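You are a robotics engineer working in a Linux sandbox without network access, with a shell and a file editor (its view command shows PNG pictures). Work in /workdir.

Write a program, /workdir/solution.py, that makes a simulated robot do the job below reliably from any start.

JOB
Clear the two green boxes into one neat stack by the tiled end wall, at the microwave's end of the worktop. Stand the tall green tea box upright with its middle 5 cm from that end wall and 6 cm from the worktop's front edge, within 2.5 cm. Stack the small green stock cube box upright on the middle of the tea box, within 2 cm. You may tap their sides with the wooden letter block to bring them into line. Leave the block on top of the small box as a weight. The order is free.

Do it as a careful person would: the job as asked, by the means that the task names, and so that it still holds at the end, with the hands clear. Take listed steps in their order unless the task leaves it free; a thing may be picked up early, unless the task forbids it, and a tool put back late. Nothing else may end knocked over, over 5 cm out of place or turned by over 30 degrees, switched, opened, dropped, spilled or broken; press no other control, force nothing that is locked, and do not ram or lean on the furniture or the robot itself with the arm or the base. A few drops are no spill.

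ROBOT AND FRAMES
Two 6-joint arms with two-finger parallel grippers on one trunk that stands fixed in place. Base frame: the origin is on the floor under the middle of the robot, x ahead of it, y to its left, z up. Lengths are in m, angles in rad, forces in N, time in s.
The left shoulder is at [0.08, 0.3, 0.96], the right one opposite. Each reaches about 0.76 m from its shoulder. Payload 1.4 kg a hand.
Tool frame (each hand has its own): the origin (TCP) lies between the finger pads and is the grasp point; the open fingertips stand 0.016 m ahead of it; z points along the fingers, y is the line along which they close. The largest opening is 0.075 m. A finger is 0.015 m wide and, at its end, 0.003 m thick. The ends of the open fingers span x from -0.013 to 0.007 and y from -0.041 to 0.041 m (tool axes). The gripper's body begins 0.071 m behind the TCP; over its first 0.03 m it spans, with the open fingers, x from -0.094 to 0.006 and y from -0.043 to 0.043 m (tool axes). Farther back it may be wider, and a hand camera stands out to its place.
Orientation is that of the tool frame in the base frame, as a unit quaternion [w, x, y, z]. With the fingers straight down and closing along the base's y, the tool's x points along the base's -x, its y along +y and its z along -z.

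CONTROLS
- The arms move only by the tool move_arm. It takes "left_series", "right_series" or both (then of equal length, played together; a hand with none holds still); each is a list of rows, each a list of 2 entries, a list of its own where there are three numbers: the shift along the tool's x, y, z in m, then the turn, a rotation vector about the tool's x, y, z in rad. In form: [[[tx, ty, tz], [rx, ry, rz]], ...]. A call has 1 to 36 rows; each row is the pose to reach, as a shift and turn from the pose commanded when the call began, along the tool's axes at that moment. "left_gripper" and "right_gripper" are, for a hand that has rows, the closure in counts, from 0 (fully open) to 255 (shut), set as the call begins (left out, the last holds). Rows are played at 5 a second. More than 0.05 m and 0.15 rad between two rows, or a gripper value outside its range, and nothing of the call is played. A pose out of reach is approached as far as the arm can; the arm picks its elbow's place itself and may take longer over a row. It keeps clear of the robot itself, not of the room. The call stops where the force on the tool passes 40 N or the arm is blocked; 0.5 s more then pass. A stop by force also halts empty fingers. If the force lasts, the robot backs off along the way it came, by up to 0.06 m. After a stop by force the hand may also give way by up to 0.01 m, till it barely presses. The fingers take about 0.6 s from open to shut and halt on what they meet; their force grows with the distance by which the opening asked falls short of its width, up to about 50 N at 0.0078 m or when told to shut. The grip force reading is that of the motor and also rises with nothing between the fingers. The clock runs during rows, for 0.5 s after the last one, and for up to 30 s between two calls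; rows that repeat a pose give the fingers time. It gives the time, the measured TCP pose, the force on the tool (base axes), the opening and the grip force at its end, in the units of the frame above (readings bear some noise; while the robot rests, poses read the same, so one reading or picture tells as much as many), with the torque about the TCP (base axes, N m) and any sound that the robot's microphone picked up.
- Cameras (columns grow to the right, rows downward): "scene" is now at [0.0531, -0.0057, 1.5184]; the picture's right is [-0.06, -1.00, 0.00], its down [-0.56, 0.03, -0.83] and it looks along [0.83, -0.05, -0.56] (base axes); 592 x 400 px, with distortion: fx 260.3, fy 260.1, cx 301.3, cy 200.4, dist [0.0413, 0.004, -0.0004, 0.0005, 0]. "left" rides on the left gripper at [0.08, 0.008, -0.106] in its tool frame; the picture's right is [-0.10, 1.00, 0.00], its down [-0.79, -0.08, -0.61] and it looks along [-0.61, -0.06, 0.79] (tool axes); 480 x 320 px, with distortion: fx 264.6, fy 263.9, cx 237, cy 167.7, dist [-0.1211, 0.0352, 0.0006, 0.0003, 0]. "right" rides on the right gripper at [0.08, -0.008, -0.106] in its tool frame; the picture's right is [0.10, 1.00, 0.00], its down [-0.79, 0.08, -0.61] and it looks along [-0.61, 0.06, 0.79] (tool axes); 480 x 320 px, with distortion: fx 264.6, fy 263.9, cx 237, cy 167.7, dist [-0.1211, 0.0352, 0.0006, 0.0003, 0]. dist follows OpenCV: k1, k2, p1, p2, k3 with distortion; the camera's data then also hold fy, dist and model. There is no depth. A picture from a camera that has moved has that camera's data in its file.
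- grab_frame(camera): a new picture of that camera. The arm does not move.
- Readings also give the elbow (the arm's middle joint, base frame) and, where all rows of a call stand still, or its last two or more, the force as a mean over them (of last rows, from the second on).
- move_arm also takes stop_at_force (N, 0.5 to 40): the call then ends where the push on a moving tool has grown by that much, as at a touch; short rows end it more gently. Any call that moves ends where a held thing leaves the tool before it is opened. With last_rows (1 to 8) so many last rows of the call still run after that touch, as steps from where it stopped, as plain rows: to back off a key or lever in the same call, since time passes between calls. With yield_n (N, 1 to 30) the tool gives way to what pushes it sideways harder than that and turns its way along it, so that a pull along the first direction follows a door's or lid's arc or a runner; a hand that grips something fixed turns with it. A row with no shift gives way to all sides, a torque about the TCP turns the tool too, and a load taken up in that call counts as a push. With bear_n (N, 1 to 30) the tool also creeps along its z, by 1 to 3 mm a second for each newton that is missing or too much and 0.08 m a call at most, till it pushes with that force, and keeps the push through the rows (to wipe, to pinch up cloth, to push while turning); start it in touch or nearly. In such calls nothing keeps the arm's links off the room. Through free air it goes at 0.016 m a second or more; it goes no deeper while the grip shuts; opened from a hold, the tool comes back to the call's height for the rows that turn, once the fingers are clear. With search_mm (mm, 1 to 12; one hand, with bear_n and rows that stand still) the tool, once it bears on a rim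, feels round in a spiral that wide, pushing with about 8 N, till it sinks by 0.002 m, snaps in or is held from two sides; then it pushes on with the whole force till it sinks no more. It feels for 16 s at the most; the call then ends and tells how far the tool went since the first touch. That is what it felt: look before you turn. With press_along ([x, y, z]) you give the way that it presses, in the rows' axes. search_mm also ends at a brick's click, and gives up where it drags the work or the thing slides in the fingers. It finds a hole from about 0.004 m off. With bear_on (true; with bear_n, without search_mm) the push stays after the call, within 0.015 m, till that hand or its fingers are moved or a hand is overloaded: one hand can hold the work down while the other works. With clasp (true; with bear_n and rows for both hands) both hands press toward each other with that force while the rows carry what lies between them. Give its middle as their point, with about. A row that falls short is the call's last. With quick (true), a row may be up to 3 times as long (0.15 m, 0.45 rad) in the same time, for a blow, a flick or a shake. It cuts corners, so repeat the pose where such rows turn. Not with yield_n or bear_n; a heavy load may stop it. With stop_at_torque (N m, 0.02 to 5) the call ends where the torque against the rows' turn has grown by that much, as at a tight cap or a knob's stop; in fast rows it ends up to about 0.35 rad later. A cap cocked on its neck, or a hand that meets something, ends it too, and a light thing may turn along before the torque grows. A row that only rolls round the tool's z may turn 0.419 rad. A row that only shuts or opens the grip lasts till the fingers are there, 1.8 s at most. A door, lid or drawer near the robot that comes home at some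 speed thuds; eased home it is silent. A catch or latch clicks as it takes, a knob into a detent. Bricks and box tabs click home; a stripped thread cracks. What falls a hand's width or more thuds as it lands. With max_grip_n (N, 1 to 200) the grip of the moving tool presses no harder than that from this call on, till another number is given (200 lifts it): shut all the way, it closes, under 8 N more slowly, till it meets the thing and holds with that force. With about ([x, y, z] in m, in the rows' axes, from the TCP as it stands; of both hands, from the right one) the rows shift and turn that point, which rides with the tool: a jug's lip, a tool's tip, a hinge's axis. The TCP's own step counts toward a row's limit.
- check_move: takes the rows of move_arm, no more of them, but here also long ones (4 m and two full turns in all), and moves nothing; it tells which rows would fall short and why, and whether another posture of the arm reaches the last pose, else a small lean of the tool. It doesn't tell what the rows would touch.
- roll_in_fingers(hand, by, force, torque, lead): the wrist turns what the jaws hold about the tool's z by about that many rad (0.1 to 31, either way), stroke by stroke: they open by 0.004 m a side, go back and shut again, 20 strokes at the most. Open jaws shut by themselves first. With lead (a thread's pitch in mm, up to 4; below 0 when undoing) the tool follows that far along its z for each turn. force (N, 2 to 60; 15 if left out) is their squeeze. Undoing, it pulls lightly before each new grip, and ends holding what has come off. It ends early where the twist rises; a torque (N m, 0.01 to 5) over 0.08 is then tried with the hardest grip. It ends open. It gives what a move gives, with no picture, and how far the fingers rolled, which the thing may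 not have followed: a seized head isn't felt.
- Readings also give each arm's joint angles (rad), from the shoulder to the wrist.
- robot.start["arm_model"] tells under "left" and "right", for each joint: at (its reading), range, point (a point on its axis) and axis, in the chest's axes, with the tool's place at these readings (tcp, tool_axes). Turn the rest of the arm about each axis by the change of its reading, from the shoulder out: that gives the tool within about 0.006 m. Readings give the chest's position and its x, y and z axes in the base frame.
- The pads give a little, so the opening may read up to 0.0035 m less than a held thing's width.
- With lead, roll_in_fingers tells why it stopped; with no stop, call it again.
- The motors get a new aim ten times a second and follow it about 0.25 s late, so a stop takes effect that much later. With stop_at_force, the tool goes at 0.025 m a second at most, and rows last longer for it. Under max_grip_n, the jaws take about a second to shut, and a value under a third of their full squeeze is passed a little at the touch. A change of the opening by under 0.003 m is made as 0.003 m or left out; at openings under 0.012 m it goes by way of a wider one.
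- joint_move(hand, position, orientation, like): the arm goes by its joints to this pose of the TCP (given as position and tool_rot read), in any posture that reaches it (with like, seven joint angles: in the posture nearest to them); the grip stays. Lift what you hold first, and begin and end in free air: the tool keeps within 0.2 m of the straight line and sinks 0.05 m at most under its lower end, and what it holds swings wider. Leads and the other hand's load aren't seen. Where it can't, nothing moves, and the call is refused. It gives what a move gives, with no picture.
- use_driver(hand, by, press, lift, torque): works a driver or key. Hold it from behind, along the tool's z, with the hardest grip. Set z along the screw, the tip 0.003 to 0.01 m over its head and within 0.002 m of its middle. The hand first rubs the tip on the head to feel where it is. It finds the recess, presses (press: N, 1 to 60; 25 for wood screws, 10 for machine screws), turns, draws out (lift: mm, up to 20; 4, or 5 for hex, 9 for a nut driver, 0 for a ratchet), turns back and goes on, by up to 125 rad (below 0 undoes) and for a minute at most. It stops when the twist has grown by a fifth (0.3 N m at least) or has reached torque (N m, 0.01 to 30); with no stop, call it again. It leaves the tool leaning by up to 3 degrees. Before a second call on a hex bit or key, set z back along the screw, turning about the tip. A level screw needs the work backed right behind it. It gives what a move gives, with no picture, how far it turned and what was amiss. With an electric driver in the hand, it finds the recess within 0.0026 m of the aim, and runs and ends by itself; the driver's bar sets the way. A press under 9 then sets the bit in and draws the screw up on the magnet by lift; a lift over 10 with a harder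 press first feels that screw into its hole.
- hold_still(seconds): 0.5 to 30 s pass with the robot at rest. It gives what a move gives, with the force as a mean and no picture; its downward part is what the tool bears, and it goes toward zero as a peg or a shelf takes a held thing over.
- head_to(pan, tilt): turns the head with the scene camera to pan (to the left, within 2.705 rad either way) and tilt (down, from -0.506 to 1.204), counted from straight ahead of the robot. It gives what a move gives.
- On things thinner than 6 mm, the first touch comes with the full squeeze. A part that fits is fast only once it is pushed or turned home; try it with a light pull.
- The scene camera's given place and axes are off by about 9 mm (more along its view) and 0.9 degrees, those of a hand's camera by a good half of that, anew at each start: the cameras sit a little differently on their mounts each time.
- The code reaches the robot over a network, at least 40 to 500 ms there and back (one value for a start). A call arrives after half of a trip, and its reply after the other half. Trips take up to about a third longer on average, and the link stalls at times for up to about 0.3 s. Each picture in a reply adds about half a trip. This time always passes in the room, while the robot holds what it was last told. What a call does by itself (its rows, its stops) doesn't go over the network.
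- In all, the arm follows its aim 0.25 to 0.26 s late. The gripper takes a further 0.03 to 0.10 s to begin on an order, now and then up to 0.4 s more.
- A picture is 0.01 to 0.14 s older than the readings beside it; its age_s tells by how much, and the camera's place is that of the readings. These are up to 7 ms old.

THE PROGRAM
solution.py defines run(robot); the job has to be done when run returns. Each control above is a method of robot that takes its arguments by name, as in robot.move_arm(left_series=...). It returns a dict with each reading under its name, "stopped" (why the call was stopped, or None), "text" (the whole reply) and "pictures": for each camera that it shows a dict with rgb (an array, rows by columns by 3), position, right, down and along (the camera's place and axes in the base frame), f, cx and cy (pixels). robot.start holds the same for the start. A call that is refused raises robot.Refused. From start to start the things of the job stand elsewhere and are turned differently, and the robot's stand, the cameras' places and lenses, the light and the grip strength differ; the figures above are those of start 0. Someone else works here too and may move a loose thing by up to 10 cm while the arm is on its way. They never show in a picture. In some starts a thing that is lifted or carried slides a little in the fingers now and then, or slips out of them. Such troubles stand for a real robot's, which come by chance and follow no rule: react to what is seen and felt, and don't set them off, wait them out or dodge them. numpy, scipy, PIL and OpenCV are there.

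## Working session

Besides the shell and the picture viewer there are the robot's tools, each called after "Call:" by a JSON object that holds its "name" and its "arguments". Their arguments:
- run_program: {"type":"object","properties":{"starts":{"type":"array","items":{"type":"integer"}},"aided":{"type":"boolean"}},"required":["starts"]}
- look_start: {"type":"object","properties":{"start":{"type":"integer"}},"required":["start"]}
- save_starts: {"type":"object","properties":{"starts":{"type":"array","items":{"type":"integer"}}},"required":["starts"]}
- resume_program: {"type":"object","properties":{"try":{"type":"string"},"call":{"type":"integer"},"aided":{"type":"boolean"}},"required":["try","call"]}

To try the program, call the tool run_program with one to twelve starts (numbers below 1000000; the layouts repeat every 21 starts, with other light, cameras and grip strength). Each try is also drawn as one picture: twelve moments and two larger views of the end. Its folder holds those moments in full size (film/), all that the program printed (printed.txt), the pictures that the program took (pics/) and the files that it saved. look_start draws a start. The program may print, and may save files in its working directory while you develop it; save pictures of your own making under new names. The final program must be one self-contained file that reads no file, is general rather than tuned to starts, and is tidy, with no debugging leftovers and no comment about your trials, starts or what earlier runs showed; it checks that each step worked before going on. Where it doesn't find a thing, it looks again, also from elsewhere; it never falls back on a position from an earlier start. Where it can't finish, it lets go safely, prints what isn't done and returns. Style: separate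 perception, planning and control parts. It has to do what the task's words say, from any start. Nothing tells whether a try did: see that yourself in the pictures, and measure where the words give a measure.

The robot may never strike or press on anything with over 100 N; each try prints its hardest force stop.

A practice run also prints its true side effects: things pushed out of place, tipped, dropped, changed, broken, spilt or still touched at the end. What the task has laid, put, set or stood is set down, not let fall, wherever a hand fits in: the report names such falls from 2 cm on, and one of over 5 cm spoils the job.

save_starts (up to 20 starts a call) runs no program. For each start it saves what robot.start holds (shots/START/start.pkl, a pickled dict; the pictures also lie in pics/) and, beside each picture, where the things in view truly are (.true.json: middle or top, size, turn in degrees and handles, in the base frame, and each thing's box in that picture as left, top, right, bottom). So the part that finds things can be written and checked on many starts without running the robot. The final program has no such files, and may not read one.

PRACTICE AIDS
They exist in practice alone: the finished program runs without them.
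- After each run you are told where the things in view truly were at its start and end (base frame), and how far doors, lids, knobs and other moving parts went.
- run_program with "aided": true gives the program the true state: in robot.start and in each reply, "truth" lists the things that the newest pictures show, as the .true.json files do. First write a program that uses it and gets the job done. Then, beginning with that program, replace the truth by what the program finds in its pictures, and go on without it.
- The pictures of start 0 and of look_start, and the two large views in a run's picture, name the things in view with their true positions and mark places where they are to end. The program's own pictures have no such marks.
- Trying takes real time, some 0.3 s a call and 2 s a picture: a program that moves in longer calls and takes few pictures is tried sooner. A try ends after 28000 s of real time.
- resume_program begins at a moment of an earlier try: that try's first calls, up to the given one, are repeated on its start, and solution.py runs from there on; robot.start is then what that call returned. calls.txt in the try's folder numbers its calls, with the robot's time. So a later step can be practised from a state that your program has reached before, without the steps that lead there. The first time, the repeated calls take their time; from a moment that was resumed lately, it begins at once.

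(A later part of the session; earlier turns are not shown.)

```bash
cd /workdir; ls; wc -l src/*; cat build.sh; cat src/a_geometry.py src/d_plan.py
```

```text
build.sh
dev
pics
runs
shots
solution.py
src
start0
tab.py
  174 src/a_geometry.py
  414 src/b_vision.py
  370 src/c_world.py
  445 src/d_plan.py
  347 src/e_control.py
   90 src/z_record.py
 1840 total
#!/bin/bash
# build.sh [final]
cd /workdir
python - "$1" <<'PY'
import glob,sys
parts=[open(f).read().strip('\n') for f in sorted(glob.glob('src/[a-y]_*.py'))]
if sys.argv[1]!='final': parts.append(open('src/z_record.py').read().strip('\n'))
open('solution.py','w').write('\n\n\n'.join(parts)+'\n')
PY
python -c "import ast;ast.parse(open('/workdir/solution.py').read())" && wc -l solution.py
"""Stacks the tea box, the stock cube box and the letter block in the corner of the worktop."""

import contextlib
import functools
import itertools
import math
from collections import namedtuple

import cv2
import numpy as np

# =====================================================================================
# What is known beforehand, and small geometry helpers
# =====================================================================================

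TOP = 0.91                  # height of the worktop
SLAB = 0.038                # height of its front face
SIZES = {
    "tea": np.array([0.075, 0.065, 0.13]),
    "stock": np.array([0.07, 0.04, 0.06]),
    "block": np.array([0.04, 0.04, 0.04]),
}
HANDS = ("left", "right")
X, Y, Z = np.eye(3)
DEG = np.pi / 180


def turn(rotation_vector):
    return cv2.Rodrigues(np.asarray(rotation_vector, float))[0]


def turn_vector(rotation):
    return cv2.Rodrigues(np.ascontiguousarray(rotation[:3, :3]))[0].ravel()


def frame(rotation=None, position=(0, 0, 0)):
    """A pose as a 4 x 4 matrix."""
    pose = np.eye(4)
    if rotation is not None:
        pose[:3, :3] = rotation
    pose[:3, 3] = position
    return pose


def twist(six):
    """The pose made of a shift and a rotation vector."""
    return frame(turn(six[3:]), six[:3])


def inverse(pose):
    return frame(pose[:3, :3].T, -pose[:3, :3].T @ pose[:3, 3])


def apply(pose, points):
    return points @ pose[:3, :3].T + pose[:3, 3]


def shifted(pose, shift):
    return frame(pose[:3, :3], pose[:3, 3] + shift)


def turned(pose, rotation_vector):
    """The pose turned about its own origin, by a rotation vector in the outer frame."""
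    return frame(turn(rotation_vector) @ pose[:3, :3], pose[:3, 3])


def from_quaternion(quaternion):
    w, vector = quaternion[0], np.array(quaternion[1:], float)
    length = np.linalg.norm(vector)
    return turn(vector * 2 * np.arctan2(length, w) / max(length, 1e-12))


def corners(size):
    return np.array(list(itertools.product((-0.5, 0.5), repeat=3))) * size


def distance_between(first, second):
    return np.linalg.norm(first[:3, 3] - second[:3, 3])


def angle_between(first, second):
    cosine = (np.trace(first[:3, :3].T @ second[:3, :3]) - 1) / 2
    return math.acos(min(1.0, max(-1.0, cosine)))


def wrapped(angle, period=2 * np.pi):
    return (angle + period / 2) % period - period / 2


def ladder(extent, step):
    """Evenly spaced values around zero that cover -extent to extent."""
    count = int(extent / step + 0.5)
    return np.arange(-count, count + 1) * step


def heading(azimuth):
    return np.array([math.cos(azimuth), math.sin(azimuth), 0.0])


def hand_axes(azimuth, pitch, roll=0.0):
    """Tool axes for fingers that point toward azimuth, raised by pitch from straight down."""
    along = math.sin(pitch) * heading(azimuth) - math.cos(pitch) * Z
    across = heading(azimuth + np.pi / 2)
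    under = -math.cos(pitch) * heading(azimuth) - math.sin(pitch) * Z
    return np.column_stack([under, across, along]) @ turn(roll * Z)


def upward_axis(pose):
    """Which of a box's axes is nearest to upright."""
    return int(np.argmax(np.abs(pose[2, :3])))


def half_height(name, pose):
    return np.abs(pose[2, :3]) @ SIZES[name] / 2


def squared(pose, direction):
    """A box's pose, turned as little as makes one of its faces look along that direction."""
    nearness = direction @ pose[:3, :3]
    axis = int(np.argmax(np.abs(nearness)))
    lean = np.cross(pose[:3, axis] * np.sign(nearness[axis]), direction)
    sine = np.linalg.norm(lean)
    return turned(pose, lean * math.asin(min(sine, 1.0)) / max(sine, 1e-9))


def resting(name, pose, support):
    """The pose levelled and set on a support of that height."""
    pose = squared(pose, Z)
    return shifted(pose, Z * (support + half_height(name, pose) - pose[2, 3]))


Posture = namedtuple("Posture", "slack angles points axes")
UPPER_ARM, FOREARM, WRIST_LINK, ELBOW_SET = 0.264, 0.2523, 0.074, 0.2405
JOINT_RANGES = ((-1.53, 2.05), (0.04, 3.05), (-1.53, 1.53), (-1.53, 1.53), (-2.05, 2.05))


def solve_arm(hand, tool):
    """Where an arm's joints lie for a tool pose, and its slack to the limits of reach (roughly, in m)."""
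    base = np.array([0.06, 0.3 if hand == "left" else -0.3, 0.96])
    along = tool[:3, 2]
    wrist = tool[:3, 3] - 0.1664 * along - 0.044 * tool[:3, 0]
    azimuth = math.atan2(wrist[1] - base[1], wrist[0] - base[0])
    out, side = heading(azimuth), heading(azimuth + np.pi / 2)
    yaw, rise = math.asin(max(-1.0, min(1.0, along @ side))), math.atan2(along[2], along @ out)
    link_normal = math.sin(rise) * out - math.cos(rise) * Z
    shoulder = base + 0.02 * out
    bend_point = wrist - WRIST_LINK * (math.cos(rise) * out + math.sin(rise) * Z)
    run, climb = (bend_point - shoulder) @ out, bend_point[2] - shoulder[2]
    span = math.hypot(run, climb)
    bend = math.acos(max(-1.0, min(1.0, (span ** 2 - UPPER_ARM ** 2 - FOREARM ** 2) / (2 * UPPER_ARM * FOREARM))))
    lift = math.atan2(climb, run) + math.atan2(FOREARM * math.sin(bend), UPPER_ARM + FOREARM * math.cos(bend))
    elbow = shoulder + UPPER_ARM * (math.cos(lift) * out + math.sin(lift) * Z)
    roll = math.atan2(-tool[:3, 1] @ link_normal, tool[:3, 0] @ link_normal)
    angles = (np.pi / 2 - lift, bend + ELBOW_SET, lift - bend - rise - ELBOW_SET, yaw, roll)
    room = min(min(angle - low, high - angle) for angle, (low, high) in zip(angles, JOINT_RANGES))
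    return Posture(min(UPPER_ARM + FOREARM - span, 0.12 * room), np.array([azimuth, *angles]),
                   np.array([base, shoulder, elbow, bend_point, wrist, wrist]),
                   np.array([Z, side, side, side, link_normal, along]))


def joint_levers(hand, tool):
    """For each joint, the shift and turn of the tool (in its own axes) that one radian makes."""
    posture = solve_arm(hand, tool)
    return np.hstack([np.cross(posture.axes, tool[:3, 3] - posture.points) @ tool[:3, :3], posture.axes @ tool[:3, :3]])


def within_reach(hand, tool):
    """The pose, drawn in as far as keeps the arm off its limits."""
    joints = solve_arm(hand, tool).points
    span = joints[3] - joints[1]
    tool = shifted(tool, span * min(0.0, (UPPER_ARM + FOREARM - 0.0025) / np.linalg.norm(span) - 1))
    angles = solve_arm(hand, tool).angles[1:]
    allowed = np.clip(angles, *np.transpose(JOINT_RANGES) + [[DEG], [-DEG]])
    return tool @ twist((allowed - angles) @ joint_levers(hand, tool)[1:])
# =====================================================================================
# Planning: what to do next, and along which poses
# =====================================================================================

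GOAL = np.array([0.06, 0.05])       # the tea box's middle, from the front edge and from the end wall
AIM = np.array([0.063, 0.058])      # a little farther out, to leave room for the fingers
STACK_AZIMUTH = -15 * DEG
TOLERANCES = {"tea": 0.02, "stock": 0.015, "block": 0.012}
STANDS_ON = {"stock": "tea", "block": "stock"}
LANE, BACK_ROW = 0.055, 0.16        # distances from the front edge: to carry along, and to put aside
CARRY_HEIGHT, CROSSING_HEIGHT = 0.016, 0.03     # under a thing: over the worktop, and over the stack
GRIP_DEPTHS = {"tea": 0.03, "stock": 0.024, "block": 0.015}
FULL_OPENING = 0.075
PUSHING_TIP, PUSH_SLANT = np.array([0, 0, 0.012]), 15 * DEG
HAND_CAMERA = np.array([0.08, 0, -0.106])
REST = {hand: frame(hand_axes(-side * 12 * DEG, 45 * DEG), (0.31, side * 0.33, 0.96))
        for hand, side in (("left", 1), ("right", -1))}

# Boxes in the corner's frame: low corner, high corner, distance to keep.
FURNITURE = (
    ((0, -0.1, -0.9), (0.7, 1.5, 0), 0.008),               # worktop and cupboards
    ((-0.06, 0.7, -0.9), (0.7, 1.5, -0.04), 0.01),         # washing machine
    ((0, -0.4, -0.9), (0.7, 0, 1.0), 0.005),               # end wall
    ((-0.5, -0.4, -0.9), (0.1, -0.12, 1.0), 0.01),         # back door and its handle
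    ((0.205, 0, 0), (0.7, 0.44, 0.5), 0.005),              # microwave
    ((0.168, 0.128, 0.04), (0.22, 0.16, 0.23), 0.005),     # its handle
    ((0.28, 0, 0), (0.7, 1.5, 0.5), 0.01),                 # what stands along the back
)

Spot = namedtuple("Spot", "position support azimuth is_final", defaults=[False])
Transfer = namedtuple("Transfer", "name hand grip width opening release route merit is_final")
Push = namedtuple("Push", "name hand path outcome merit")


def first_touch(plan):
    """The tool pose at which a plan meets its thing, in that thing's frame."""
    return plan.path[2] if isinstance(plan, Push) else plan.grip


def between(first, second, share):
    rotation = first[:3, :3] @ turn(share * turn_vector(first[:3, :3].T @ second[:3, :3]))
    return frame(rotation, first[:3, 3] + share * (second[:3, 3] - first[:3, 3]))


def steps_along(poses, shift, angle):
    """The poses after the first, with as many in between as keeps every step this small."""
    steps = []
    for first, second in zip(poses, poses[1:]):
        count = max(distance_between(first, second) / shift, angle_between(first, second) / angle)
        count = max(1, math.ceil(count))
        steps += [between(first, second, step / count) for step in range(1, count + 1)]
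    return steps


def balls_along(start, end, count, radius):
    return np.column_stack([np.linspace(start, end, count), np.full(count, radius)])


@functools.lru_cache(maxsize=None)
def hand_balls(opening):
    """The hand as balls (x, y, z, radius) in the tool's frame; the fingers come first."""
    finger = [np.linspace(tip, root, 8) for tip, root in (
        ((0.007, 0, 0.016), (0.007, 0.003, -0.058)), ((0.007, 0.003, 0.016), (0.007, 0.026, -0.058)),
        ((-0.001, 0.003, 0.016), (-0.04, 0.026, -0.06)), ((-0.008, 0, 0.016), (-0.088, 0.003, -0.062)),
        ((-0.008, 0.003, 0.016), (-0.088, 0.026, -0.062)))]
    fingers = np.vstack([on_finger(np.vstack(finger), side, opening) for side in (-1, 1)])
    body = [balls_along((x, -0.035, -0.075), (x, 0.035, -0.075), 5, 0.017) for x in (-0.008, -0.032, -0.056, -0.08)]
    wrist = balls_along((-0.044, 0, -0.105), (-0.044, 0, -0.18), 4, 0.042)
    stick = balls_along((0, 0, -0.117), (0.075, 0, -0.118), 5, 0.009)
    camera = balls_along((0.088, -0.012, -0.117), (0.088, 0.012, -0.117), 3, 0.015)
    return np.vstack([np.column_stack([fingers, np.zeros(len(fingers))]), *body, wrist, stick, camera])


@functools.lru_cache(maxsize=None)
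def surface_points(name):
    size = SIZES[name]
    grid = np.array(list(itertools.product(*(np.linspace(-0.5, 0.5, math.ceil(s / 0.02) + 1) for s in size))))
    return grid[np.abs(grid).max(axis=1) > 0.49] * size


class Room:
    """Furniture and things as they stand, and the tool poses that have just failed, to test poses against."""

    SPARE_REACH = 0.012

    def __init__(self, corner, things, failed=(), snug=None):
        self.corner, self.things, self.failed = corner, things, failed
        boxes = [(frame(None, corner + (np.add(low, high)) / 2), np.subtract(high, low), margin)
                 for low, high, margin in FURNITURE]
        boxes += [(pose, SIZES[name], 0.0 if name == snug else 0.008) for name, pose in things.items()]
        self.frames = np.array([inverse(pose) for pose, _, _ in boxes])
        self.halves = np.array([size / 2 for _, size, _ in boxes])[:, None]
        self.margins = np.array([margin for _, _, margin in boxes])

    def without(self, *names):
        return Room(self.corner, {name: pose for name, pose in self.things.items() if name not in names}, self.failed)

    def with_thing(self, name, pose):
        """The room with a thing at this pose, and the fingers allowed to come close to it."""
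        return Room(self.corner, {**self.things, name: pose}, self.failed, name)

    def from_corner(self, name):
        return (self.things[name][:3, 3] - self.corner)[:2]

    def spot(self, ahead, along, azimuth):
        return Spot(self.corner[:2] + (ahead, along), TOP, azimuth)

    def distrust(self, tool):
        """What a plan loses in merit if it meets its thing with this pose, and the like has failed more than once."""
        alike = sum(distance_between(tool, other) < 0.025 and angle_between(tool, other) < 7 * DEG
                    for other in self.failed)
        return 0.01 * max(0, alike - 1)

    def gaps(self, points, radii=0.0):
        """For each box, the least distance of these balls from it."""
        beyond = np.abs(points @ self.frames[:, :3, :3].transpose(0, 2, 1) + self.frames[:, None, :3, 3]) - self.halves
        distances = np.linalg.norm(np.maximum(beyond, 0), axis=2) + np.minimum(beyond.max(axis=2), 0)
        return (distances - radii).min(axis=1)

    def slack(self, hand, tool, opening):
        """Room to spare for an arm at this pose; below zero it is out of reach or too near something."""
        reach = solve_arm(hand, tool).slack - self.SPARE_REACH
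        if reach < -0.01:
            return reach
        balls = hand_balls(round(opening, 3))
        return min(reach, (self.gaps(apply(tool, balls[:, :3]), balls[:, 3]) - self.margins).min())

    def path_slack(self, hand, tools, opening):
        least = self.slack(hand, tools[-1], opening)
        for tool in [tools[0]] + steps_along(tools, 0.015, 8 * DEG):
            if least < -0.01:
                break
            least = min(least, self.slack(hand, tool, opening))
        return least

    def load_slack(self, name, route):
        """Room to spare for a moved thing, from all but the worktop. It may stay as near as it begins."""
        gaps = [self.gaps(apply(pose, surface_points(name))) for pose in [route[0]] + steps_along(route, 0.015, 8 * DEG)]
        return (np.array(gaps) - np.minimum(self.margins, gaps[0] - 0.002))[:, 1:].min()

    def support_below(self, name, pose):
        """The height of what a thing would stand on if it were lowered, or None if it would meet an edge."""
        for other in CARRIERS[name][::-1]:
            if other in self.things and np.linalg.norm((self.things[other] - pose)[:2, 3]) < TOLERANCES[name]:
                return self.top_of(other)
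        return TOP if self.gaps(apply(resting(name, pose, TOP), surface_points(name)))[1:].min() > 0 else None

    def top_of(self, name):
        return self.things[name][2, 3] + half_height(name, self.things[name])


def azimuth_of(tool):
    """Which way a level pair of fingers faces."""
    return math.atan2(-tool[0, 1], tool[1, 1])


def pitch_of(tool):
    return math.atan2(tool[:3, 2] @ heading(azimuth_of(tool)), -tool[2, 2])


def box_azimuth(pose):
    return wrapped(math.atan2(pose[1, 0], pose[0, 0]), np.pi)


def grips(name, pose, pitches):
    """Tool poses for taking a standing thing, each with the width between the fingers."""
    size, up = SIZES[name], upward_axis(pose)
    for across, along in itertools.permutations(axis for axis in range(3) if axis != up):
        if size[across] > 0.066:
            continue
        for way in (-1, 1):
            azimuth = math.atan2(way * pose[1, along], way * pose[0, along])
            if abs(azimuth) < 100 * DEG:
                point = (pose[:3, 3] - heading(azimuth) * 0.3 * (size[along] - 0.04)
                         + Z * (size[up] / 2 - min(GRIP_DEPTHS[name], 0.4 * size[up])))
                for pitch in pitches:
                    yield frame(hand_axes(azimuth, pitch), point), size[across]


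def way_in(name, pose, tool):
    """From where to look at a thing, where the fingertips are just short of it, and the tool pose itself."""
    azimuth = azimuth_of(tool)
    forward = heading(azimuth)
    near_side = (apply(pose, corners(SIZES[name])) @ forward).min()
    entry = shifted(tool, forward * (near_side - tool[:3, 3] @ forward - 0.028) + 0.014 * Z)
    view = frame(hand_axes(azimuth, min(pitch_of(tool), 55 * DEG)), entry[:3, 3] - 0.055 * forward + 0.025 * Z)
    return [view, entry, tool]


def way_out(name, pose, tool):
    return way_in(name, pose, tool)[::-1]


def routes(room, name, start, end):
    """Ways to carry a thing, the best first: low over the worktop, rising only where it has to."""
    first, last = shifted(start, CARRY_HEIGHT * Z), shifted(end, CARRY_HEIGHT * Z)

    def at(like, x, y, z):
        return frame(like[:3, :3], (x, y, z))

    lane, (x0, y0, z0), (x1, y1, z1) = room.corner[0] + LANE, first[:3, 3], last[:3, 3]
    low, high = min(z0, z1), max(z0, z1)
    if high - low < 0.03:
        yield [first, last, end]
        yield [first, at(last, lane, y0, z0), at(last, lane, y1, z1), last, end]
        yield [first, at(between(first, last, 0.5), lane, y0, z0), last, end]
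        yield [first, at(last, x0, y1, z1), last, end]
    elif z1 > z0:
        above = shifted(end, CROSSING_HEIGHT * Z)
        for ahead in (0.05, 0.035, 0.02, 0.0):
            rise = [at(last, x1 + ahead, y1 + 0.125, height) for height in (z0, above[2, 3])] + [above, end]
            yield [first] + rise
            yield [first, at(last, lane, y0, z0)] + rise
    else:
        above = shifted(start, CROSSING_HEIGHT * Z)
        yield [above, at(first, x0, y0 + 0.125, above[2, 3]), at(first, x0, y0 + 0.125, z1), last, end]
    if name != "tea":
        over = max(high - CARRY_HEIGHT, TOP + 0.06 + half_height(name, start)) + CROSSING_HEIGHT
        yield [first, at(first, x0, y0, over), at(last, x1, y1, over), last, end]


def plan_transfer(room, name, spots, leeway=0.0):
    """The best way to move a thing to the first of these spots that allows any, or None."""
    start, others = room.things[name], room.without(name)
    around = others.with_thing(name, start)
    pitches = np.arange(50, 90, 5) * DEG if name == "tea" else np.arange(44, 72, 2) * DEG
    liked = 70 * DEG if name == "tea" else 50 * DEG
    takes = []
    for hand, (tool, width) in itertools.product(HANDS, grips(name, start, pitches)):
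        for opening in sorted({FULL_OPENING, min(width + 0.02, FULL_OPENING)}, reverse=True):
            slack = around.path_slack(hand, way_in(name, start, tool), opening)
            if slack >= -leeway:
                takes.append((hand, tool, width, opening, slack))
                break
    for spot in spots:
        plans = [finish_transfer(others, name, start, spot, take, leeway) for take in takes]
        plans = [plan._replace(merit=min(plan.merit, 0.003) - 0.004 * abs(pitch_of(start @ plan.grip) - liked)
                               - 0.001 * abs(azimuth_of(start @ plan.grip)) + 0.002 * (plan.hand == "right")
                               - room.distrust(start @ plan.grip))
                 for plan in plans if plan]
        if plans:
            return max(plans, key=lambda plan: plan.merit)
    return None


def finish_transfer(others, name, start, spot, take, leeway):
    hand, tool, width, opening, slack = take
    grip = inverse(start) @ tool
    end = turned(start, Z * (spot.azimuth - azimuth_of(tool)))
    end[:3, 3] = (*spot.position, spot.support + half_height(name, end))
    after = others.with_thing(name, end)
    exits = [(after.path_slack(hand, way_out(name, end, end @ grip), release), release)
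             for release in (min(width + spare, FULL_OPENING) for spare in (0.024, 0.014))]
    exit_slack, release = max(exits, key=lambda entry: min(entry[0], 0.004))
    if exit_slack < -leeway:
        return None
    for route in routes(others, name, start, end):
        load_slack = others.load_slack(name, route[:-1])
        if load_slack >= -leeway:
            carry_slack = others.path_slack(hand, [pose @ grip for pose in route], width)
            if carry_slack >= -leeway:
                return Transfer(name, hand, grip, width, opening, release, route,
                                min(slack, exit_slack, carry_slack), spot.is_final)
    return None


def plan_relay(room, name, spot, leeway):
    """A move to the spot, or else to a stop from where one more grip gets the thing there."""
    direct = plan_transfer(room, name, [spot], leeway)
    if direct:
        return direct
    middle = -room.corner[1]
    here = middle if name == "tea" else min(room.from_corner(name)[1], middle)
    for along in sorted(np.arange(0.19, 0.66, 0.04), key=lambda along: abs(along - here)):
        first = plan_transfer(room, name, [room.spot(LANE + 0.015, along, 0.0)], leeway)
        if first and plan_transfer(room.without(name).with_thing(name, first.route[-1]), name, [spot], leeway):
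            return first
    return None


def plan_aside(room, name, leeway):
    """A move of a small thing to the back of the worktop, out of the tea box's way."""
    liked = {"stock": 0.25, "block": 0.37}[name]
    alongs = [along for along in sorted(np.arange(0.22, 0.6, 0.03), key=lambda along: abs(along - liked))
              if all(np.linalg.norm(room.from_corner(other) - (BACK_ROW, along)) > (0.15 if other == "tea" else 0.1)
                     for other in room.things if other != name)]
    return plan_transfer(room, name, [room.spot(ahead, along, 0.0)
                                      for along in alongs for ahead in (BACK_ROW, BACK_ROW - 0.01)], leeway)


def pushed_poses(name, pose, point, force, angle):
    """How a box slides and turns by angle while a fingertip pushes it at a point (both in its own frame)."""
    radius = np.linalg.norm(np.delete(SIZES[name], upward_axis(pose))) / 2
    spin = (pose[:3, :3] @ np.cross(point, force))[2] / radius ** 2
    poses = [pose]
    for _ in range(round(angle / (5 * DEG))):
        halfway = turned(poses[-1], Z * math.copysign(2.5 * DEG, spin))
        poses.append(shifted(turned(halfway, Z * math.copysign(2.5 * DEG, spin)),
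                             halfway[:3, :3] @ force * 5 * DEG / abs(spin)))
    return poses


def plan_push(room, name, leeway):
    """A push low down near a corner that turns a box until a hand can take it, without driving it backward."""
    start, size, others = room.things[name], SIZES[name], room.without(name)
    up, axes, options = upward_axis(start), np.eye(3), []
    low = start[:3, :3].T @ Z * (min(0.028, size[up] / 2) - size[up] / 2)
    for face, along in itertools.permutations(axis for axis in range(3) if axis != up):
        for side, end, angle in itertools.product((-1, 1), (-1, 1), np.arange(20, 75, 10) * DEG):
            inward, outward = -side * axes[face], end * axes[along]
            point = -inward * size[face] / 2 + outward * (size[along] / 2 - 0.013) + low
            poses = pushed_poses(name, start, point, inward * math.cos(PUSH_SLANT) + outward * math.sin(PUSH_SLANT), angle)
            ahead = poses[-1][0, 3] - room.corner[0]
            if ahead > 0.055 and others.load_slack(name, poses) >= -leeway:
                ease = min(take_ease(others, name, pose) for pose in (poses[-3], poses[-1]))
                backward = max(0.0, ahead - max(room.from_corner(name)[0], 0.1))
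                if ease > 0:
                    options.append((min(ease, 0.03) - 0.02 * angle - 0.6 * backward, poses, point, inward))
    for _, poses, point, inward in sorted(options, key=lambda option: -option[0]):
        after = others.with_thing(name, poses[-2])
        plan = best_pusher(others, name, poses, point, inward, leeway)
        if plan and plan_relay(after, name, final_spot(after, name), leeway):
            return plan
    return None


def take_ease(others, name, pose):
    """How much reach is to spare for the best grip on a thing, if it has one that is free."""
    around = others.with_thing(name, pose)
    return max((solve_arm(hand, tool).slack - Room.SPARE_REACH
                for hand, (tool, _) in itertools.product(HANDS, grips(name, pose, np.arange(45, 80, 5) * DEG))
                if around.slack(hand, tool, FULL_OPENING) > 0), default=-1.0)


def best_pusher(others, name, poses, point, inward, leeway):
    """The hand and its attitude that can follow a point of the box through these poses with the most room."""
    tips = [apply(pose, point - 0.004 * inward) for pose in poses]
    inward, last_inward = poses[0][:3, :3] @ inward, poses[-1][:3, :3] @ inward
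    facing, best = math.atan2(inward[1], inward[0]), None
    rooms = [others.with_thing(name, pose) for pose in (poses[0], poses[-1])]
    beyond_tips = hand_balls(0.0)[hand_balls(0.0)[:, 2] < -0.01]
    for hand, swing, pitch, roll in itertools.product(HANDS, ladder(60, 20), (45, 55, 65, 75), ladder(90, 45)):
        axes = hand_axes(facing + swing * DEG, pitch * DEG, roll * DEG)
        tools = [frame(axes, tip - axes @ PUSHING_TIP) for tip in tips]
        slack = min(solve_arm(hand, tool).slack - Room.SPARE_REACH for tool in (tools[0], tools[-1]))
        for room, tool in zip(rooms, (tools[0], tools[-1])):
            if slack >= -leeway:
                slack = min(slack, room.gaps(apply(tool, beyond_tips[:, :3]), beyond_tips[:, 3]).min() - 0.008)
        blindness = max(0.0, TOP + 0.03 - apply(tools[0], HAND_CAMERA)[2])
        merit = min(slack, 0.008) - 0.002 * abs(roll * DEG) - 0.3 * blindness - others.distrust(tools[0])
        if slack < -leeway or (best and merit <= best.merit):
            continue
        ready = shifted(tools[0], -0.02 * inward)
        view = shifted(ready, -0.02 * inward - 0.07 * heading(facing + swing * DEG) + 0.04 * Z)
        away = shifted(tools[-1], -0.025 * last_inward - 0.02 * heading(facing + swing * DEG) + 0.01 * Z)
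        path = [view, ready, *tools, away, shifted(away, -0.05 * heading(facing + swing * DEG) + 0.03 * Z)]
        if min(others.path_slack(hand, path, 0.0), rooms[0].path_slack(hand, path[:2], 0.0),
               rooms[1].path_slack(hand, path[-2:], 0.0)) >= -leeway:
            best = Push(name, hand, [inverse(poses[0]) @ tool for tool in path], poses[-1], merit)
    return best


def plan_transit(room, hand, start, end, opening):
    """Poses that take an empty hand from start to end, around whatever is in the way."""
    def drawn_back(tool, lift):
        return shifted(tool, X * min(0.0, room.corner[0] - 0.09 - tool[0, 3]) + Z * lift)

    paths = [[start, end]]
    for lift in (0.0, 0.05, 0.12):
        paths.append([start, drawn_back(start, lift), drawn_back(end, lift), end])
        paths.append([start, shifted(start, Z * (lift + 0.04)), shifted(end, Z * (lift + 0.04)), end])
    ends = min(room.slack(hand, start, opening), room.slack(hand, end, opening), 0.02)
    return max(paths, key=lambda path: min(room.path_slack(hand, path, opening), ends - 0.002))[1:]


def lookouts(room):
    """Tool poses from which the hands' cameras see along the worktop and behind what stands on it."""
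    for hand, along, azimuth in (("right", 0.2, 0), ("right", 0.4, -35), ("right", 0.3, 35),
                                 ("left", 0.7, -35), ("left", 0.8, 10)):
        yield hand, frame(hand_axes(azimuth * DEG, 30 * DEG), room.corner + (-0.07, along, 0.1))


def stands_on(room, name, other):
    if name not in room.things or other not in room.things:
        return False
    upper, lower = room.things[name], room.things[other]
    gap = upper[:3, 3] - lower[:3, 3] - Z * (half_height(name, upper) + half_height(other, lower))
    return abs(gap[2]) < 0.01 and np.linalg.norm(gap[:2]) < 0.05


def is_upright(room, name):
    return name == "block" or room.things[name][2, 2] > 0.9


def is_in_place(room, name):
    if name not in room.things or not is_upright(room, name):
        return False
    if name == "tea":
        return np.linalg.norm(room.from_corner(name) - GOAL) < TOLERANCES[name]
    below = STANDS_ON[name]
    return (stands_on(room, name, below)
            and np.linalg.norm(room.from_corner(name) - room.from_corner(below)) < TOLERANCES[name])


def unfinished(room):
    """The things that are not where they belong, from the bottom of the stack up."""
    return list(itertools.dropwhile(lambda name: is_in_place(room, name), SIZES))


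def final_spot(room, name):
    if name == "tea":
        return Spot(room.corner[:2] + AIM, TOP, STACK_AZIMUTH, True)
    below = room.things[STANDS_ON[name]]
    azimuth = np.clip(box_azimuth(below), STACK_AZIMUTH - 20 * DEG, STACK_AZIMUTH + 10 * DEG)
    return Spot(below[:2, 3], room.top_of(STANDS_ON[name]), azimuth, True)


def blocks_lane(room, name):
    """Whether a small thing stands where the tea box has to pass."""
    points = apply(room.things[name], corners(SIZES[name])) - room.corner
    return points[:, 1].min() < room.from_corner("tea")[1] + 0.05 and (
        points[:, 0].min() < LANE + 0.053 or points[:, 1].min() < 0.1 and points[:, 0].min() < 0.125)


def next_step(room, name):
    """The next move toward getting this thing into place, or None if there is none."""
    small = [other for other in ("block", "stock") if other != name and other in room.things
             and other in unfinished(room)]
    on_top = [other for other in small if any(stands_on(room, other, below) for below in (name, *small))]
    in_lane = [other for other in small[::-1] if name == "tea" and blocks_lane(room, other)]
    for leeway in (0.0, 0.004, 0.008):
        for other in on_top[:1] or in_lane:
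            plan = plan_aside(room, other, leeway)
            if plan:
                return plan
        if on_top or not is_upright(room, name):
            continue
        plan = plan_relay(room, name, final_spot(room, name), leeway)
        if not plan and not in_lane:
            plan = plan_push(room, name, leeway)
        if plan:
            return plan
    return None
```

```bash
cd /workdir; cat src/e_control.py
```

```text
# =====================================================================================
# Control: moving the arms, and carrying the plans out
# =====================================================================================

FREE, CARRYING, CAREFUL = 0.035, 0.02, 0.008    # paces, in metres a row
JOINT_LAGS = np.array([[0.22, 0.5, 0.42, 0.4, 0.33, 0.32], [-0.22, -0.85, -0.62, -0.5, -0.33, -0.32]]) * DEG
GRIP_FORCES = {"tea": 10, "stock": 10, "block": 15}
HEAD_POSES = ((-0.35, 0.8), (0.15, 0.8), (-0.7, 0.65))
WORDS = {"tea": "the tea box", "stock": "the stock cube box", "block": "the letter block"}
MOST_ROUNDS = 30


class Setback(Exception):
    """A step did not go as planned."""


def misfit(first, second):
    """How far apart two poses are, with a degree counted as a millimetre."""
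    return max(distance_between(first, second), angle_between(first, second) * 0.001 / DEG)


class Arms:
    """Moves the tools to true poses, and keeps the world told of where they are."""

    def __init__(self, robot):
        self.robot = robot
        self.world = World(*self.read(robot.start))
        self.aims = dict(self.world.readings)

    @staticmethod
    def read(reply):
        return ({hand: frame(from_quaternion(reply[hand + "_tool_rot"]), reply[hand + "_position"]) for hand in HANDS},
                {hand: reply[hand + "_opening"] for hand in HANDS})

    def play(self, hand, aims, **options):
        moves = [inverse(self.aims[hand]) @ aim for aim in aims]
        rows = [[move[:3, 3].tolist(), turn_vector(move).tolist()] for move in moves]
        try:
            reply = self.robot.move_arm(**{hand + "_series": rows}, **options)
        except self.robot.Refused as refusal:
            raise Setback(f"a move was refused: {refusal}") from refusal
        self.world.note_arms(*self.read(reply))
        self.aims[hand] = self.world.readings[hand] if reply["stopped"] else aims[-1]
        if reply["stopped"]:
            raise Setback(reply["stopped"])

    def strain(self, hand):
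        """How far the aim lies beyond the tool. It grows with the push against whatever holds the tool back."""
        return self.aims[hand][:3, 3] - self.world.readings[hand][:3, 3]

    def follow(self, hand, tools, pace):
        """Passes through these poses, aiming each joint ahead by as much as its friction will hold it back."""
        now = self.world.readings[hand]
        gap = inverse(now) @ self.aims[hand]
        lead = np.linalg.lstsq(joint_levers(hand, now).T, np.append(gap[:3, 3], turn_vector(gap)), rcond=1e-3)[0]
        angles, aims = solve_arm(hand, now).angles, []
        for reading in steps_along([now] + [self.world.reading_for(hand, tool) for tool in tools], pace, 3 * pace):
            change = solve_arm(hand, reading).angles - angles
            lacking = np.where(change > 0, *JOINT_LAGS) - lead
            lead = lead + lacking * np.minimum(1, np.abs(change) / np.where(lacking * change > 0, 0.8 * DEG, 5 * DEG))
            angles = angles + change
            aims.append(within_reach(hand, reading @ twist(lead @ joint_levers(hand, reading))))
        aims = steps_along([self.aims[hand], *aims, aims[-1]], 0.048, 0.14)
        for first in range(0, len(aims), 36):
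            self.play(hand, aims[first:first + 36])

    def glide(self, hand, tools):
        """A long move through free air. If it ends far off, the robot has changed the aim, which is reckoned anew."""
        self.follow(hand, tools, FREE)
        if misfit(self.world.tool(hand), tools[-1]) > 0.009:
            self.aims[hand] = self.world.readings[hand]

    def reach(self, hand, tool, pace, tolerance):
        """Goes to a pose and corrects what is left over, unless something holds the hand back."""
        for attempt in range(5):
            error = misfit(self.world.tool(hand), tool)
            if error < tolerance:
                return
            if attempt and (error > 0.022 or np.linalg.norm(self.strain(hand)) > 0.032):
                raise Setback(f"the {hand} hand is held back")
            self.follow(hand, [tool], pace)

    def set_opening(self, hand, opening, **options):
        counts = round(255 * (1 - opening / FULL_OPENING))
        self.play(hand, [self.aims[hand]] * 5, **{hand + "_gripper": counts}, **options)


class Worker:
    """Looks, plans and acts in rounds until the stack stands."""

    def __init__(self, robot):
        self.robot, self.arms = robot, Arms(robot)
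        self.world = self.arms.world
        self.head_pose, self.failed = None, []
        for hand in HANDS:
            self.world.view(hand, robot.start["pictures"][hand])

    def room(self):
        return Room(self.world.corner(), self.world.loose_things(), tuple(self.failed))

    # ---- looking

    def view(self, camera):
        return self.world.view(camera, self.robot.grab_frame(camera=camera)["pictures"][camera])

    def sees(self, hand, name):
        return any(name in self.view(hand).learn([name]) for _ in range(2))

    def turn_head(self, pose):
        if pose != self.head_pose:
            self.robot.head_to(pan=pose[0], tilt=pose[1])
            self.world.note_head_turn()
            self.head_pose = pose

    def search(self, camera, confirmed):
        """Checks all things against one picture, and seeks those that are not where they were.
        What it sees is added to the confirmed ones, which later pictures do not overrule."""
        view = self.view(camera)
        if not self.world.corner_found and camera == "scene":
            view.find_corner()
        if not self.world.corner_found:
            return False
        confirmed |= view.learn(list(self.world.turns) if camera == "scene" else [])
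        missing = [name for name in SIZES if name not in confirmed
                   and (not self.world.knows(name) or view.would_show(name, 0.6))]
        for name in missing:
            self.world.forget(name)
        for name in missing:
            view.find(name)
        confirmed |= view.seen
        return all(map(self.world.knows, SIZES))

    def survey(self):
        """Finds everything with the head's camera or, failing that, with those of the hands."""
        confirmed = set()
        for hand in sorted(set(HANDS) - self.world.calibrated):
            self.view(hand)
        for pose in HEAD_POSES:
            self.turn_head(pose)
            if self.search("scene", confirmed):
                return
        if self.world.corner_found:
            for hand, tool in lookouts(self.room()):
                self.travel(hand, tool)
                if self.search(hand, confirmed):
                    break
            self.rest()

    # ---- empty hands

    def travel(self, hand, tool):
        path = [tool]
        if self.world.corner_found:
            path = plan_transit(self.room(), hand, self.world.tool(hand), tool, self.world.openings[hand])
        self.arms.glide(hand, path)

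    def rest(self):
        for hand in HANDS:
            if misfit(self.world.tool(hand), REST[hand]) > 0.03:
                self.travel(hand, REST[hand])
            if self.world.openings[hand] < 0.02:
                self.arms.set_opening(hand, FULL_OPENING)

    def withdraw(self, hand):
        """Lifts a hand off whatever may be at its fingers, and backs it away."""
        tool = self.world.tool(hand)
        if self.world.corner_found and tool[0, 3] > self.world.corner()[0] - 0.04:
            back = -heading(math.atan2(tool[1, 2], tool[0, 2]))
            raised = shifted(tool, Z * max(0.02, TOP + 0.085 - tool[2, 3]))
            self.arms.follow(hand, [raised, shifted(raised, 0.01 * Z + 0.07 * back)], CAREFUL)

    def approach(self, plan, stations_at):
        """Goes to a thing by two stations, watching it and following small changes in where it seems to be."""
        name, hand, planned = plan.name, plan.hand, self.world.pose(plan.name)

        def goal_after_a_look():
            if not self.sees(hand, name):
                raise Setback(f"{WORDS[name]} is not where it was")
            if misfit(self.world.pose(name), planned) > 0.016:
                raise Setback(f"{WORDS[name]} has moved")
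            return stations_at(self.world.pose(name))[1]

        lookout = shifted(stations_at(planned)[0], len(self.failed) % 3 * np.array([-0.015, 0, 0.015]))
        self.travel(hand, lookout)
        self.arms.reach(hand, lookout, CARRYING, 0.012)
        for share in (0.5, 1.0):
            goal = goal_after_a_look()
            self.arms.follow(hand, [between(self.world.tool(hand), goal, share)], CARRYING)
        goal = goal_after_a_look()
        for _ in range(3):
            if misfit(self.world.tool(hand), goal) > 0.003:
                self.arms.reach(hand, goal, CARRYING, 0.0025)
                goal = goal_after_a_look()
        if misfit(self.world.tool(hand), goal) > 0.008:
            raise Setback(f"the hand does not get to {WORDS[name]}")

    def push(self, plan):
        self.arms.set_opening(plan.hand, 0.0)
        self.approach(plan, lambda pose: [pose @ tool for tool in plan.path[:2]])
        path = [self.world.pose(plan.name) @ tool for tool in plan.path[2:]]
        self.world.put_resting(plan.name, plan.outcome, 0.012, 12 * DEG)
        self.arms.follow(plan.hand, path[:-2], CAREFUL / 2)
        self.arms.follow(plan.hand, path[-2:], CARRYING)

    # ---- taking, carrying and setting down

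    def transfer(self, plan):
        self.take(plan)
        passed = plan.route[0]
        try:
            for station in plan.route[:-1]:
                self.carry_to(plan, station)
                passed = station
                self.check_load(plan)
                self.carry_to(plan, station)
            self.line_up(plan)
        except Setback:
            self.abandon(plan, passed)
            raise
        self.set_down(plan)

    def take(self, plan):
        name, hand = plan.name, plan.hand
        self.arms.set_opening(hand, plan.opening)
        self.approach(plan, lambda pose: way_in(name, pose, pose @ plan.grip))
        grip = self.world.pose(name) @ plan.grip
        self.arms.follow(hand, [between(self.world.tool(hand), grip, 0.45)], CAREFUL)
        self.view(hand).learn([name])
        self.arms.reach(hand, self.world.pose(name) @ plan.grip, CAREFUL, 0.003)
        self.view(hand).learn([name])
        if misfit(self.world.tool(hand), self.world.pose(name) @ plan.grip) > 0.01:
            raise Setback(f"{WORDS[name]} is not between the fingers")
        self.arms.set_opening(hand, 0.0, max_grip_n=GRIP_FORCES[name])
        if not self.holds(plan):
            self.arms.set_opening(hand, plan.opening)
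            raise Setback(f"the fingers did not shut squarely on {WORDS[name]}")
        self.world.put_held(name, hand)

    def holds(self, plan):
        return -0.006 < self.world.openings[plan.hand] - plan.width < 0.004

    def tool_for(self, plan, pose):
        """The tool pose that gives the held thing this pose."""
        return pose @ inverse(self.world.own_pose(plan.name))

    def carry_to(self, plan, station):
        self.arms.reach(plan.hand, self.tool_for(plan, station), CARRYING, 0.006)

    def check_load(self, plan):
        if not self.holds(plan):
            raise Setback(f"{WORDS[plan.name]} has slipped out")
        if not self.sees(plan.hand, plan.name) or misfit(inverse(self.world.own_pose(plan.name)), plan.grip) > 0.014:
            raise Setback(f"{WORDS[plan.name]} has slid in the fingers")

    def line_up(self, plan):
        """Centres the held thing over its place in the stack, by what both cameras show of it."""
        if plan.is_final:
            self.turn_head(HEAD_POSES[0])
            for _ in range(3):
                self.view("scene").learn(CARRIERS[plan.name])
                hover = shifted(plan.route[-2], np.append(final_spot(self.room(), plan.name).position
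                                                          - plan.route[-2][:2, 3], 0))
                if distance_between(hover, plan.route[-2]) > 0.025:
                    raise Setback("the stack has moved")
                if misfit(self.world.pose(plan.name), hover) < 0.003:
                    break
                self.arms.reach(plan.hand, self.tool_for(plan, hover), CAREFUL, 0.002)
                self.check_load(plan)

    def support_below(self, name):
        return self.room().support_below(name, self.world.pose(name))

    def set_down(self, plan):
        """Lowers the held thing straight down until it stands, lets go and backs away."""
        name, hand = plan.name, plan.hand
        support = self.support_below(name) or plan.route[-1][2, 3] - half_height(name, plan.route[-1])
        end = resting(name, self.world.pose(name), support)
        try:
            for _ in range(4):
                before = self.world.pose(name)[2, 3]
                self.arms.follow(hand, [self.tool_for(plan, shifted(end, -0.004 * Z))], CAREFUL)
                after = self.world.pose(name)[2, 3]
                halted = before - after < 0.001 and after < end[2, 3] + 0.006
                if halted or after < end[2, 3] - 0.002 or self.arms.strain(hand)[2] < -0.02:
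                    break
        finally:
            self.let_go(plan, support)
        self.arms.follow(hand, way_out(name, self.world.pose(name), self.world.tool(hand))[1:2], CAREFUL)
        self.arms.follow(hand, way_out(name, end, end @ plan.grip)[2:], CARRYING)
        self.view(hand).learn([name])

    def let_go(self, plan, support):
        pose = resting(plan.name, self.world.pose(plan.name), support)
        self.world.put_resting(plan.name, pose, 0.004, 3 * DEG)
        if self.world.openings[plan.hand] > 0.015:
            self.arms.set_opening(plan.hand, max(plan.release, min(self.world.openings[plan.hand] + 0.01, FULL_OPENING)))

    def abandon(self, plan, passed):
        """Ends a carry early. What is still held is set down, if need be back at the last station passed."""
        with contextlib.suppress(Setback):
            self.arms.set_opening(plan.hand, 0.0)
        if self.world.openings[plan.hand] < plan.width / 2:
            self.let_go(plan, self.support_below(plan.name) or TOP)
            return
        if self.support_below(plan.name) is None:
            with contextlib.suppress(Setback):
                self.arms.follow(plan.hand, [self.tool_for(plan, passed)], CAREFUL)
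        self.set_down(plan)

    # ---- the whole job

    def work(self):
        """Returns the things that are not in place in the end."""
        idle = 0
        for _ in range(MOST_ROUNDS):
            plan = None
            try:
                self.rest()
                self.survey()
                room = self.room()
                left = unfinished(room)
                if not left or idle == 2:
                    return left
                plan = next_step(room, left[0]) if left[0] in room.things else None
                idle = 0 if plan else idle + 1
                if plan:
                    (self.push if isinstance(plan, Push) else self.transfer)(plan)
                self.failed.clear()
            except Setback as setback:
                print(f"Setback: {setback}")
                if plan:
                    self.failed.append(room.things[plan.name] @ first_touch(plan))
                    self.world.doubt_arm(plan.hand)
                    with contextlib.suppress(Setback):
                        self.withdraw(plan.hand)
        with contextlib.suppress(Setback):
            self.rest()
            self.survey()
        return unfinished(self.room())


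def run(robot):
    left = Worker(robot).work()
    if left:
        print("Not done: " + ", ".join(WORDS[name] for name in left) + " not in place.")
    else:
        print("Done: the stack stands, with the block on top.")
```

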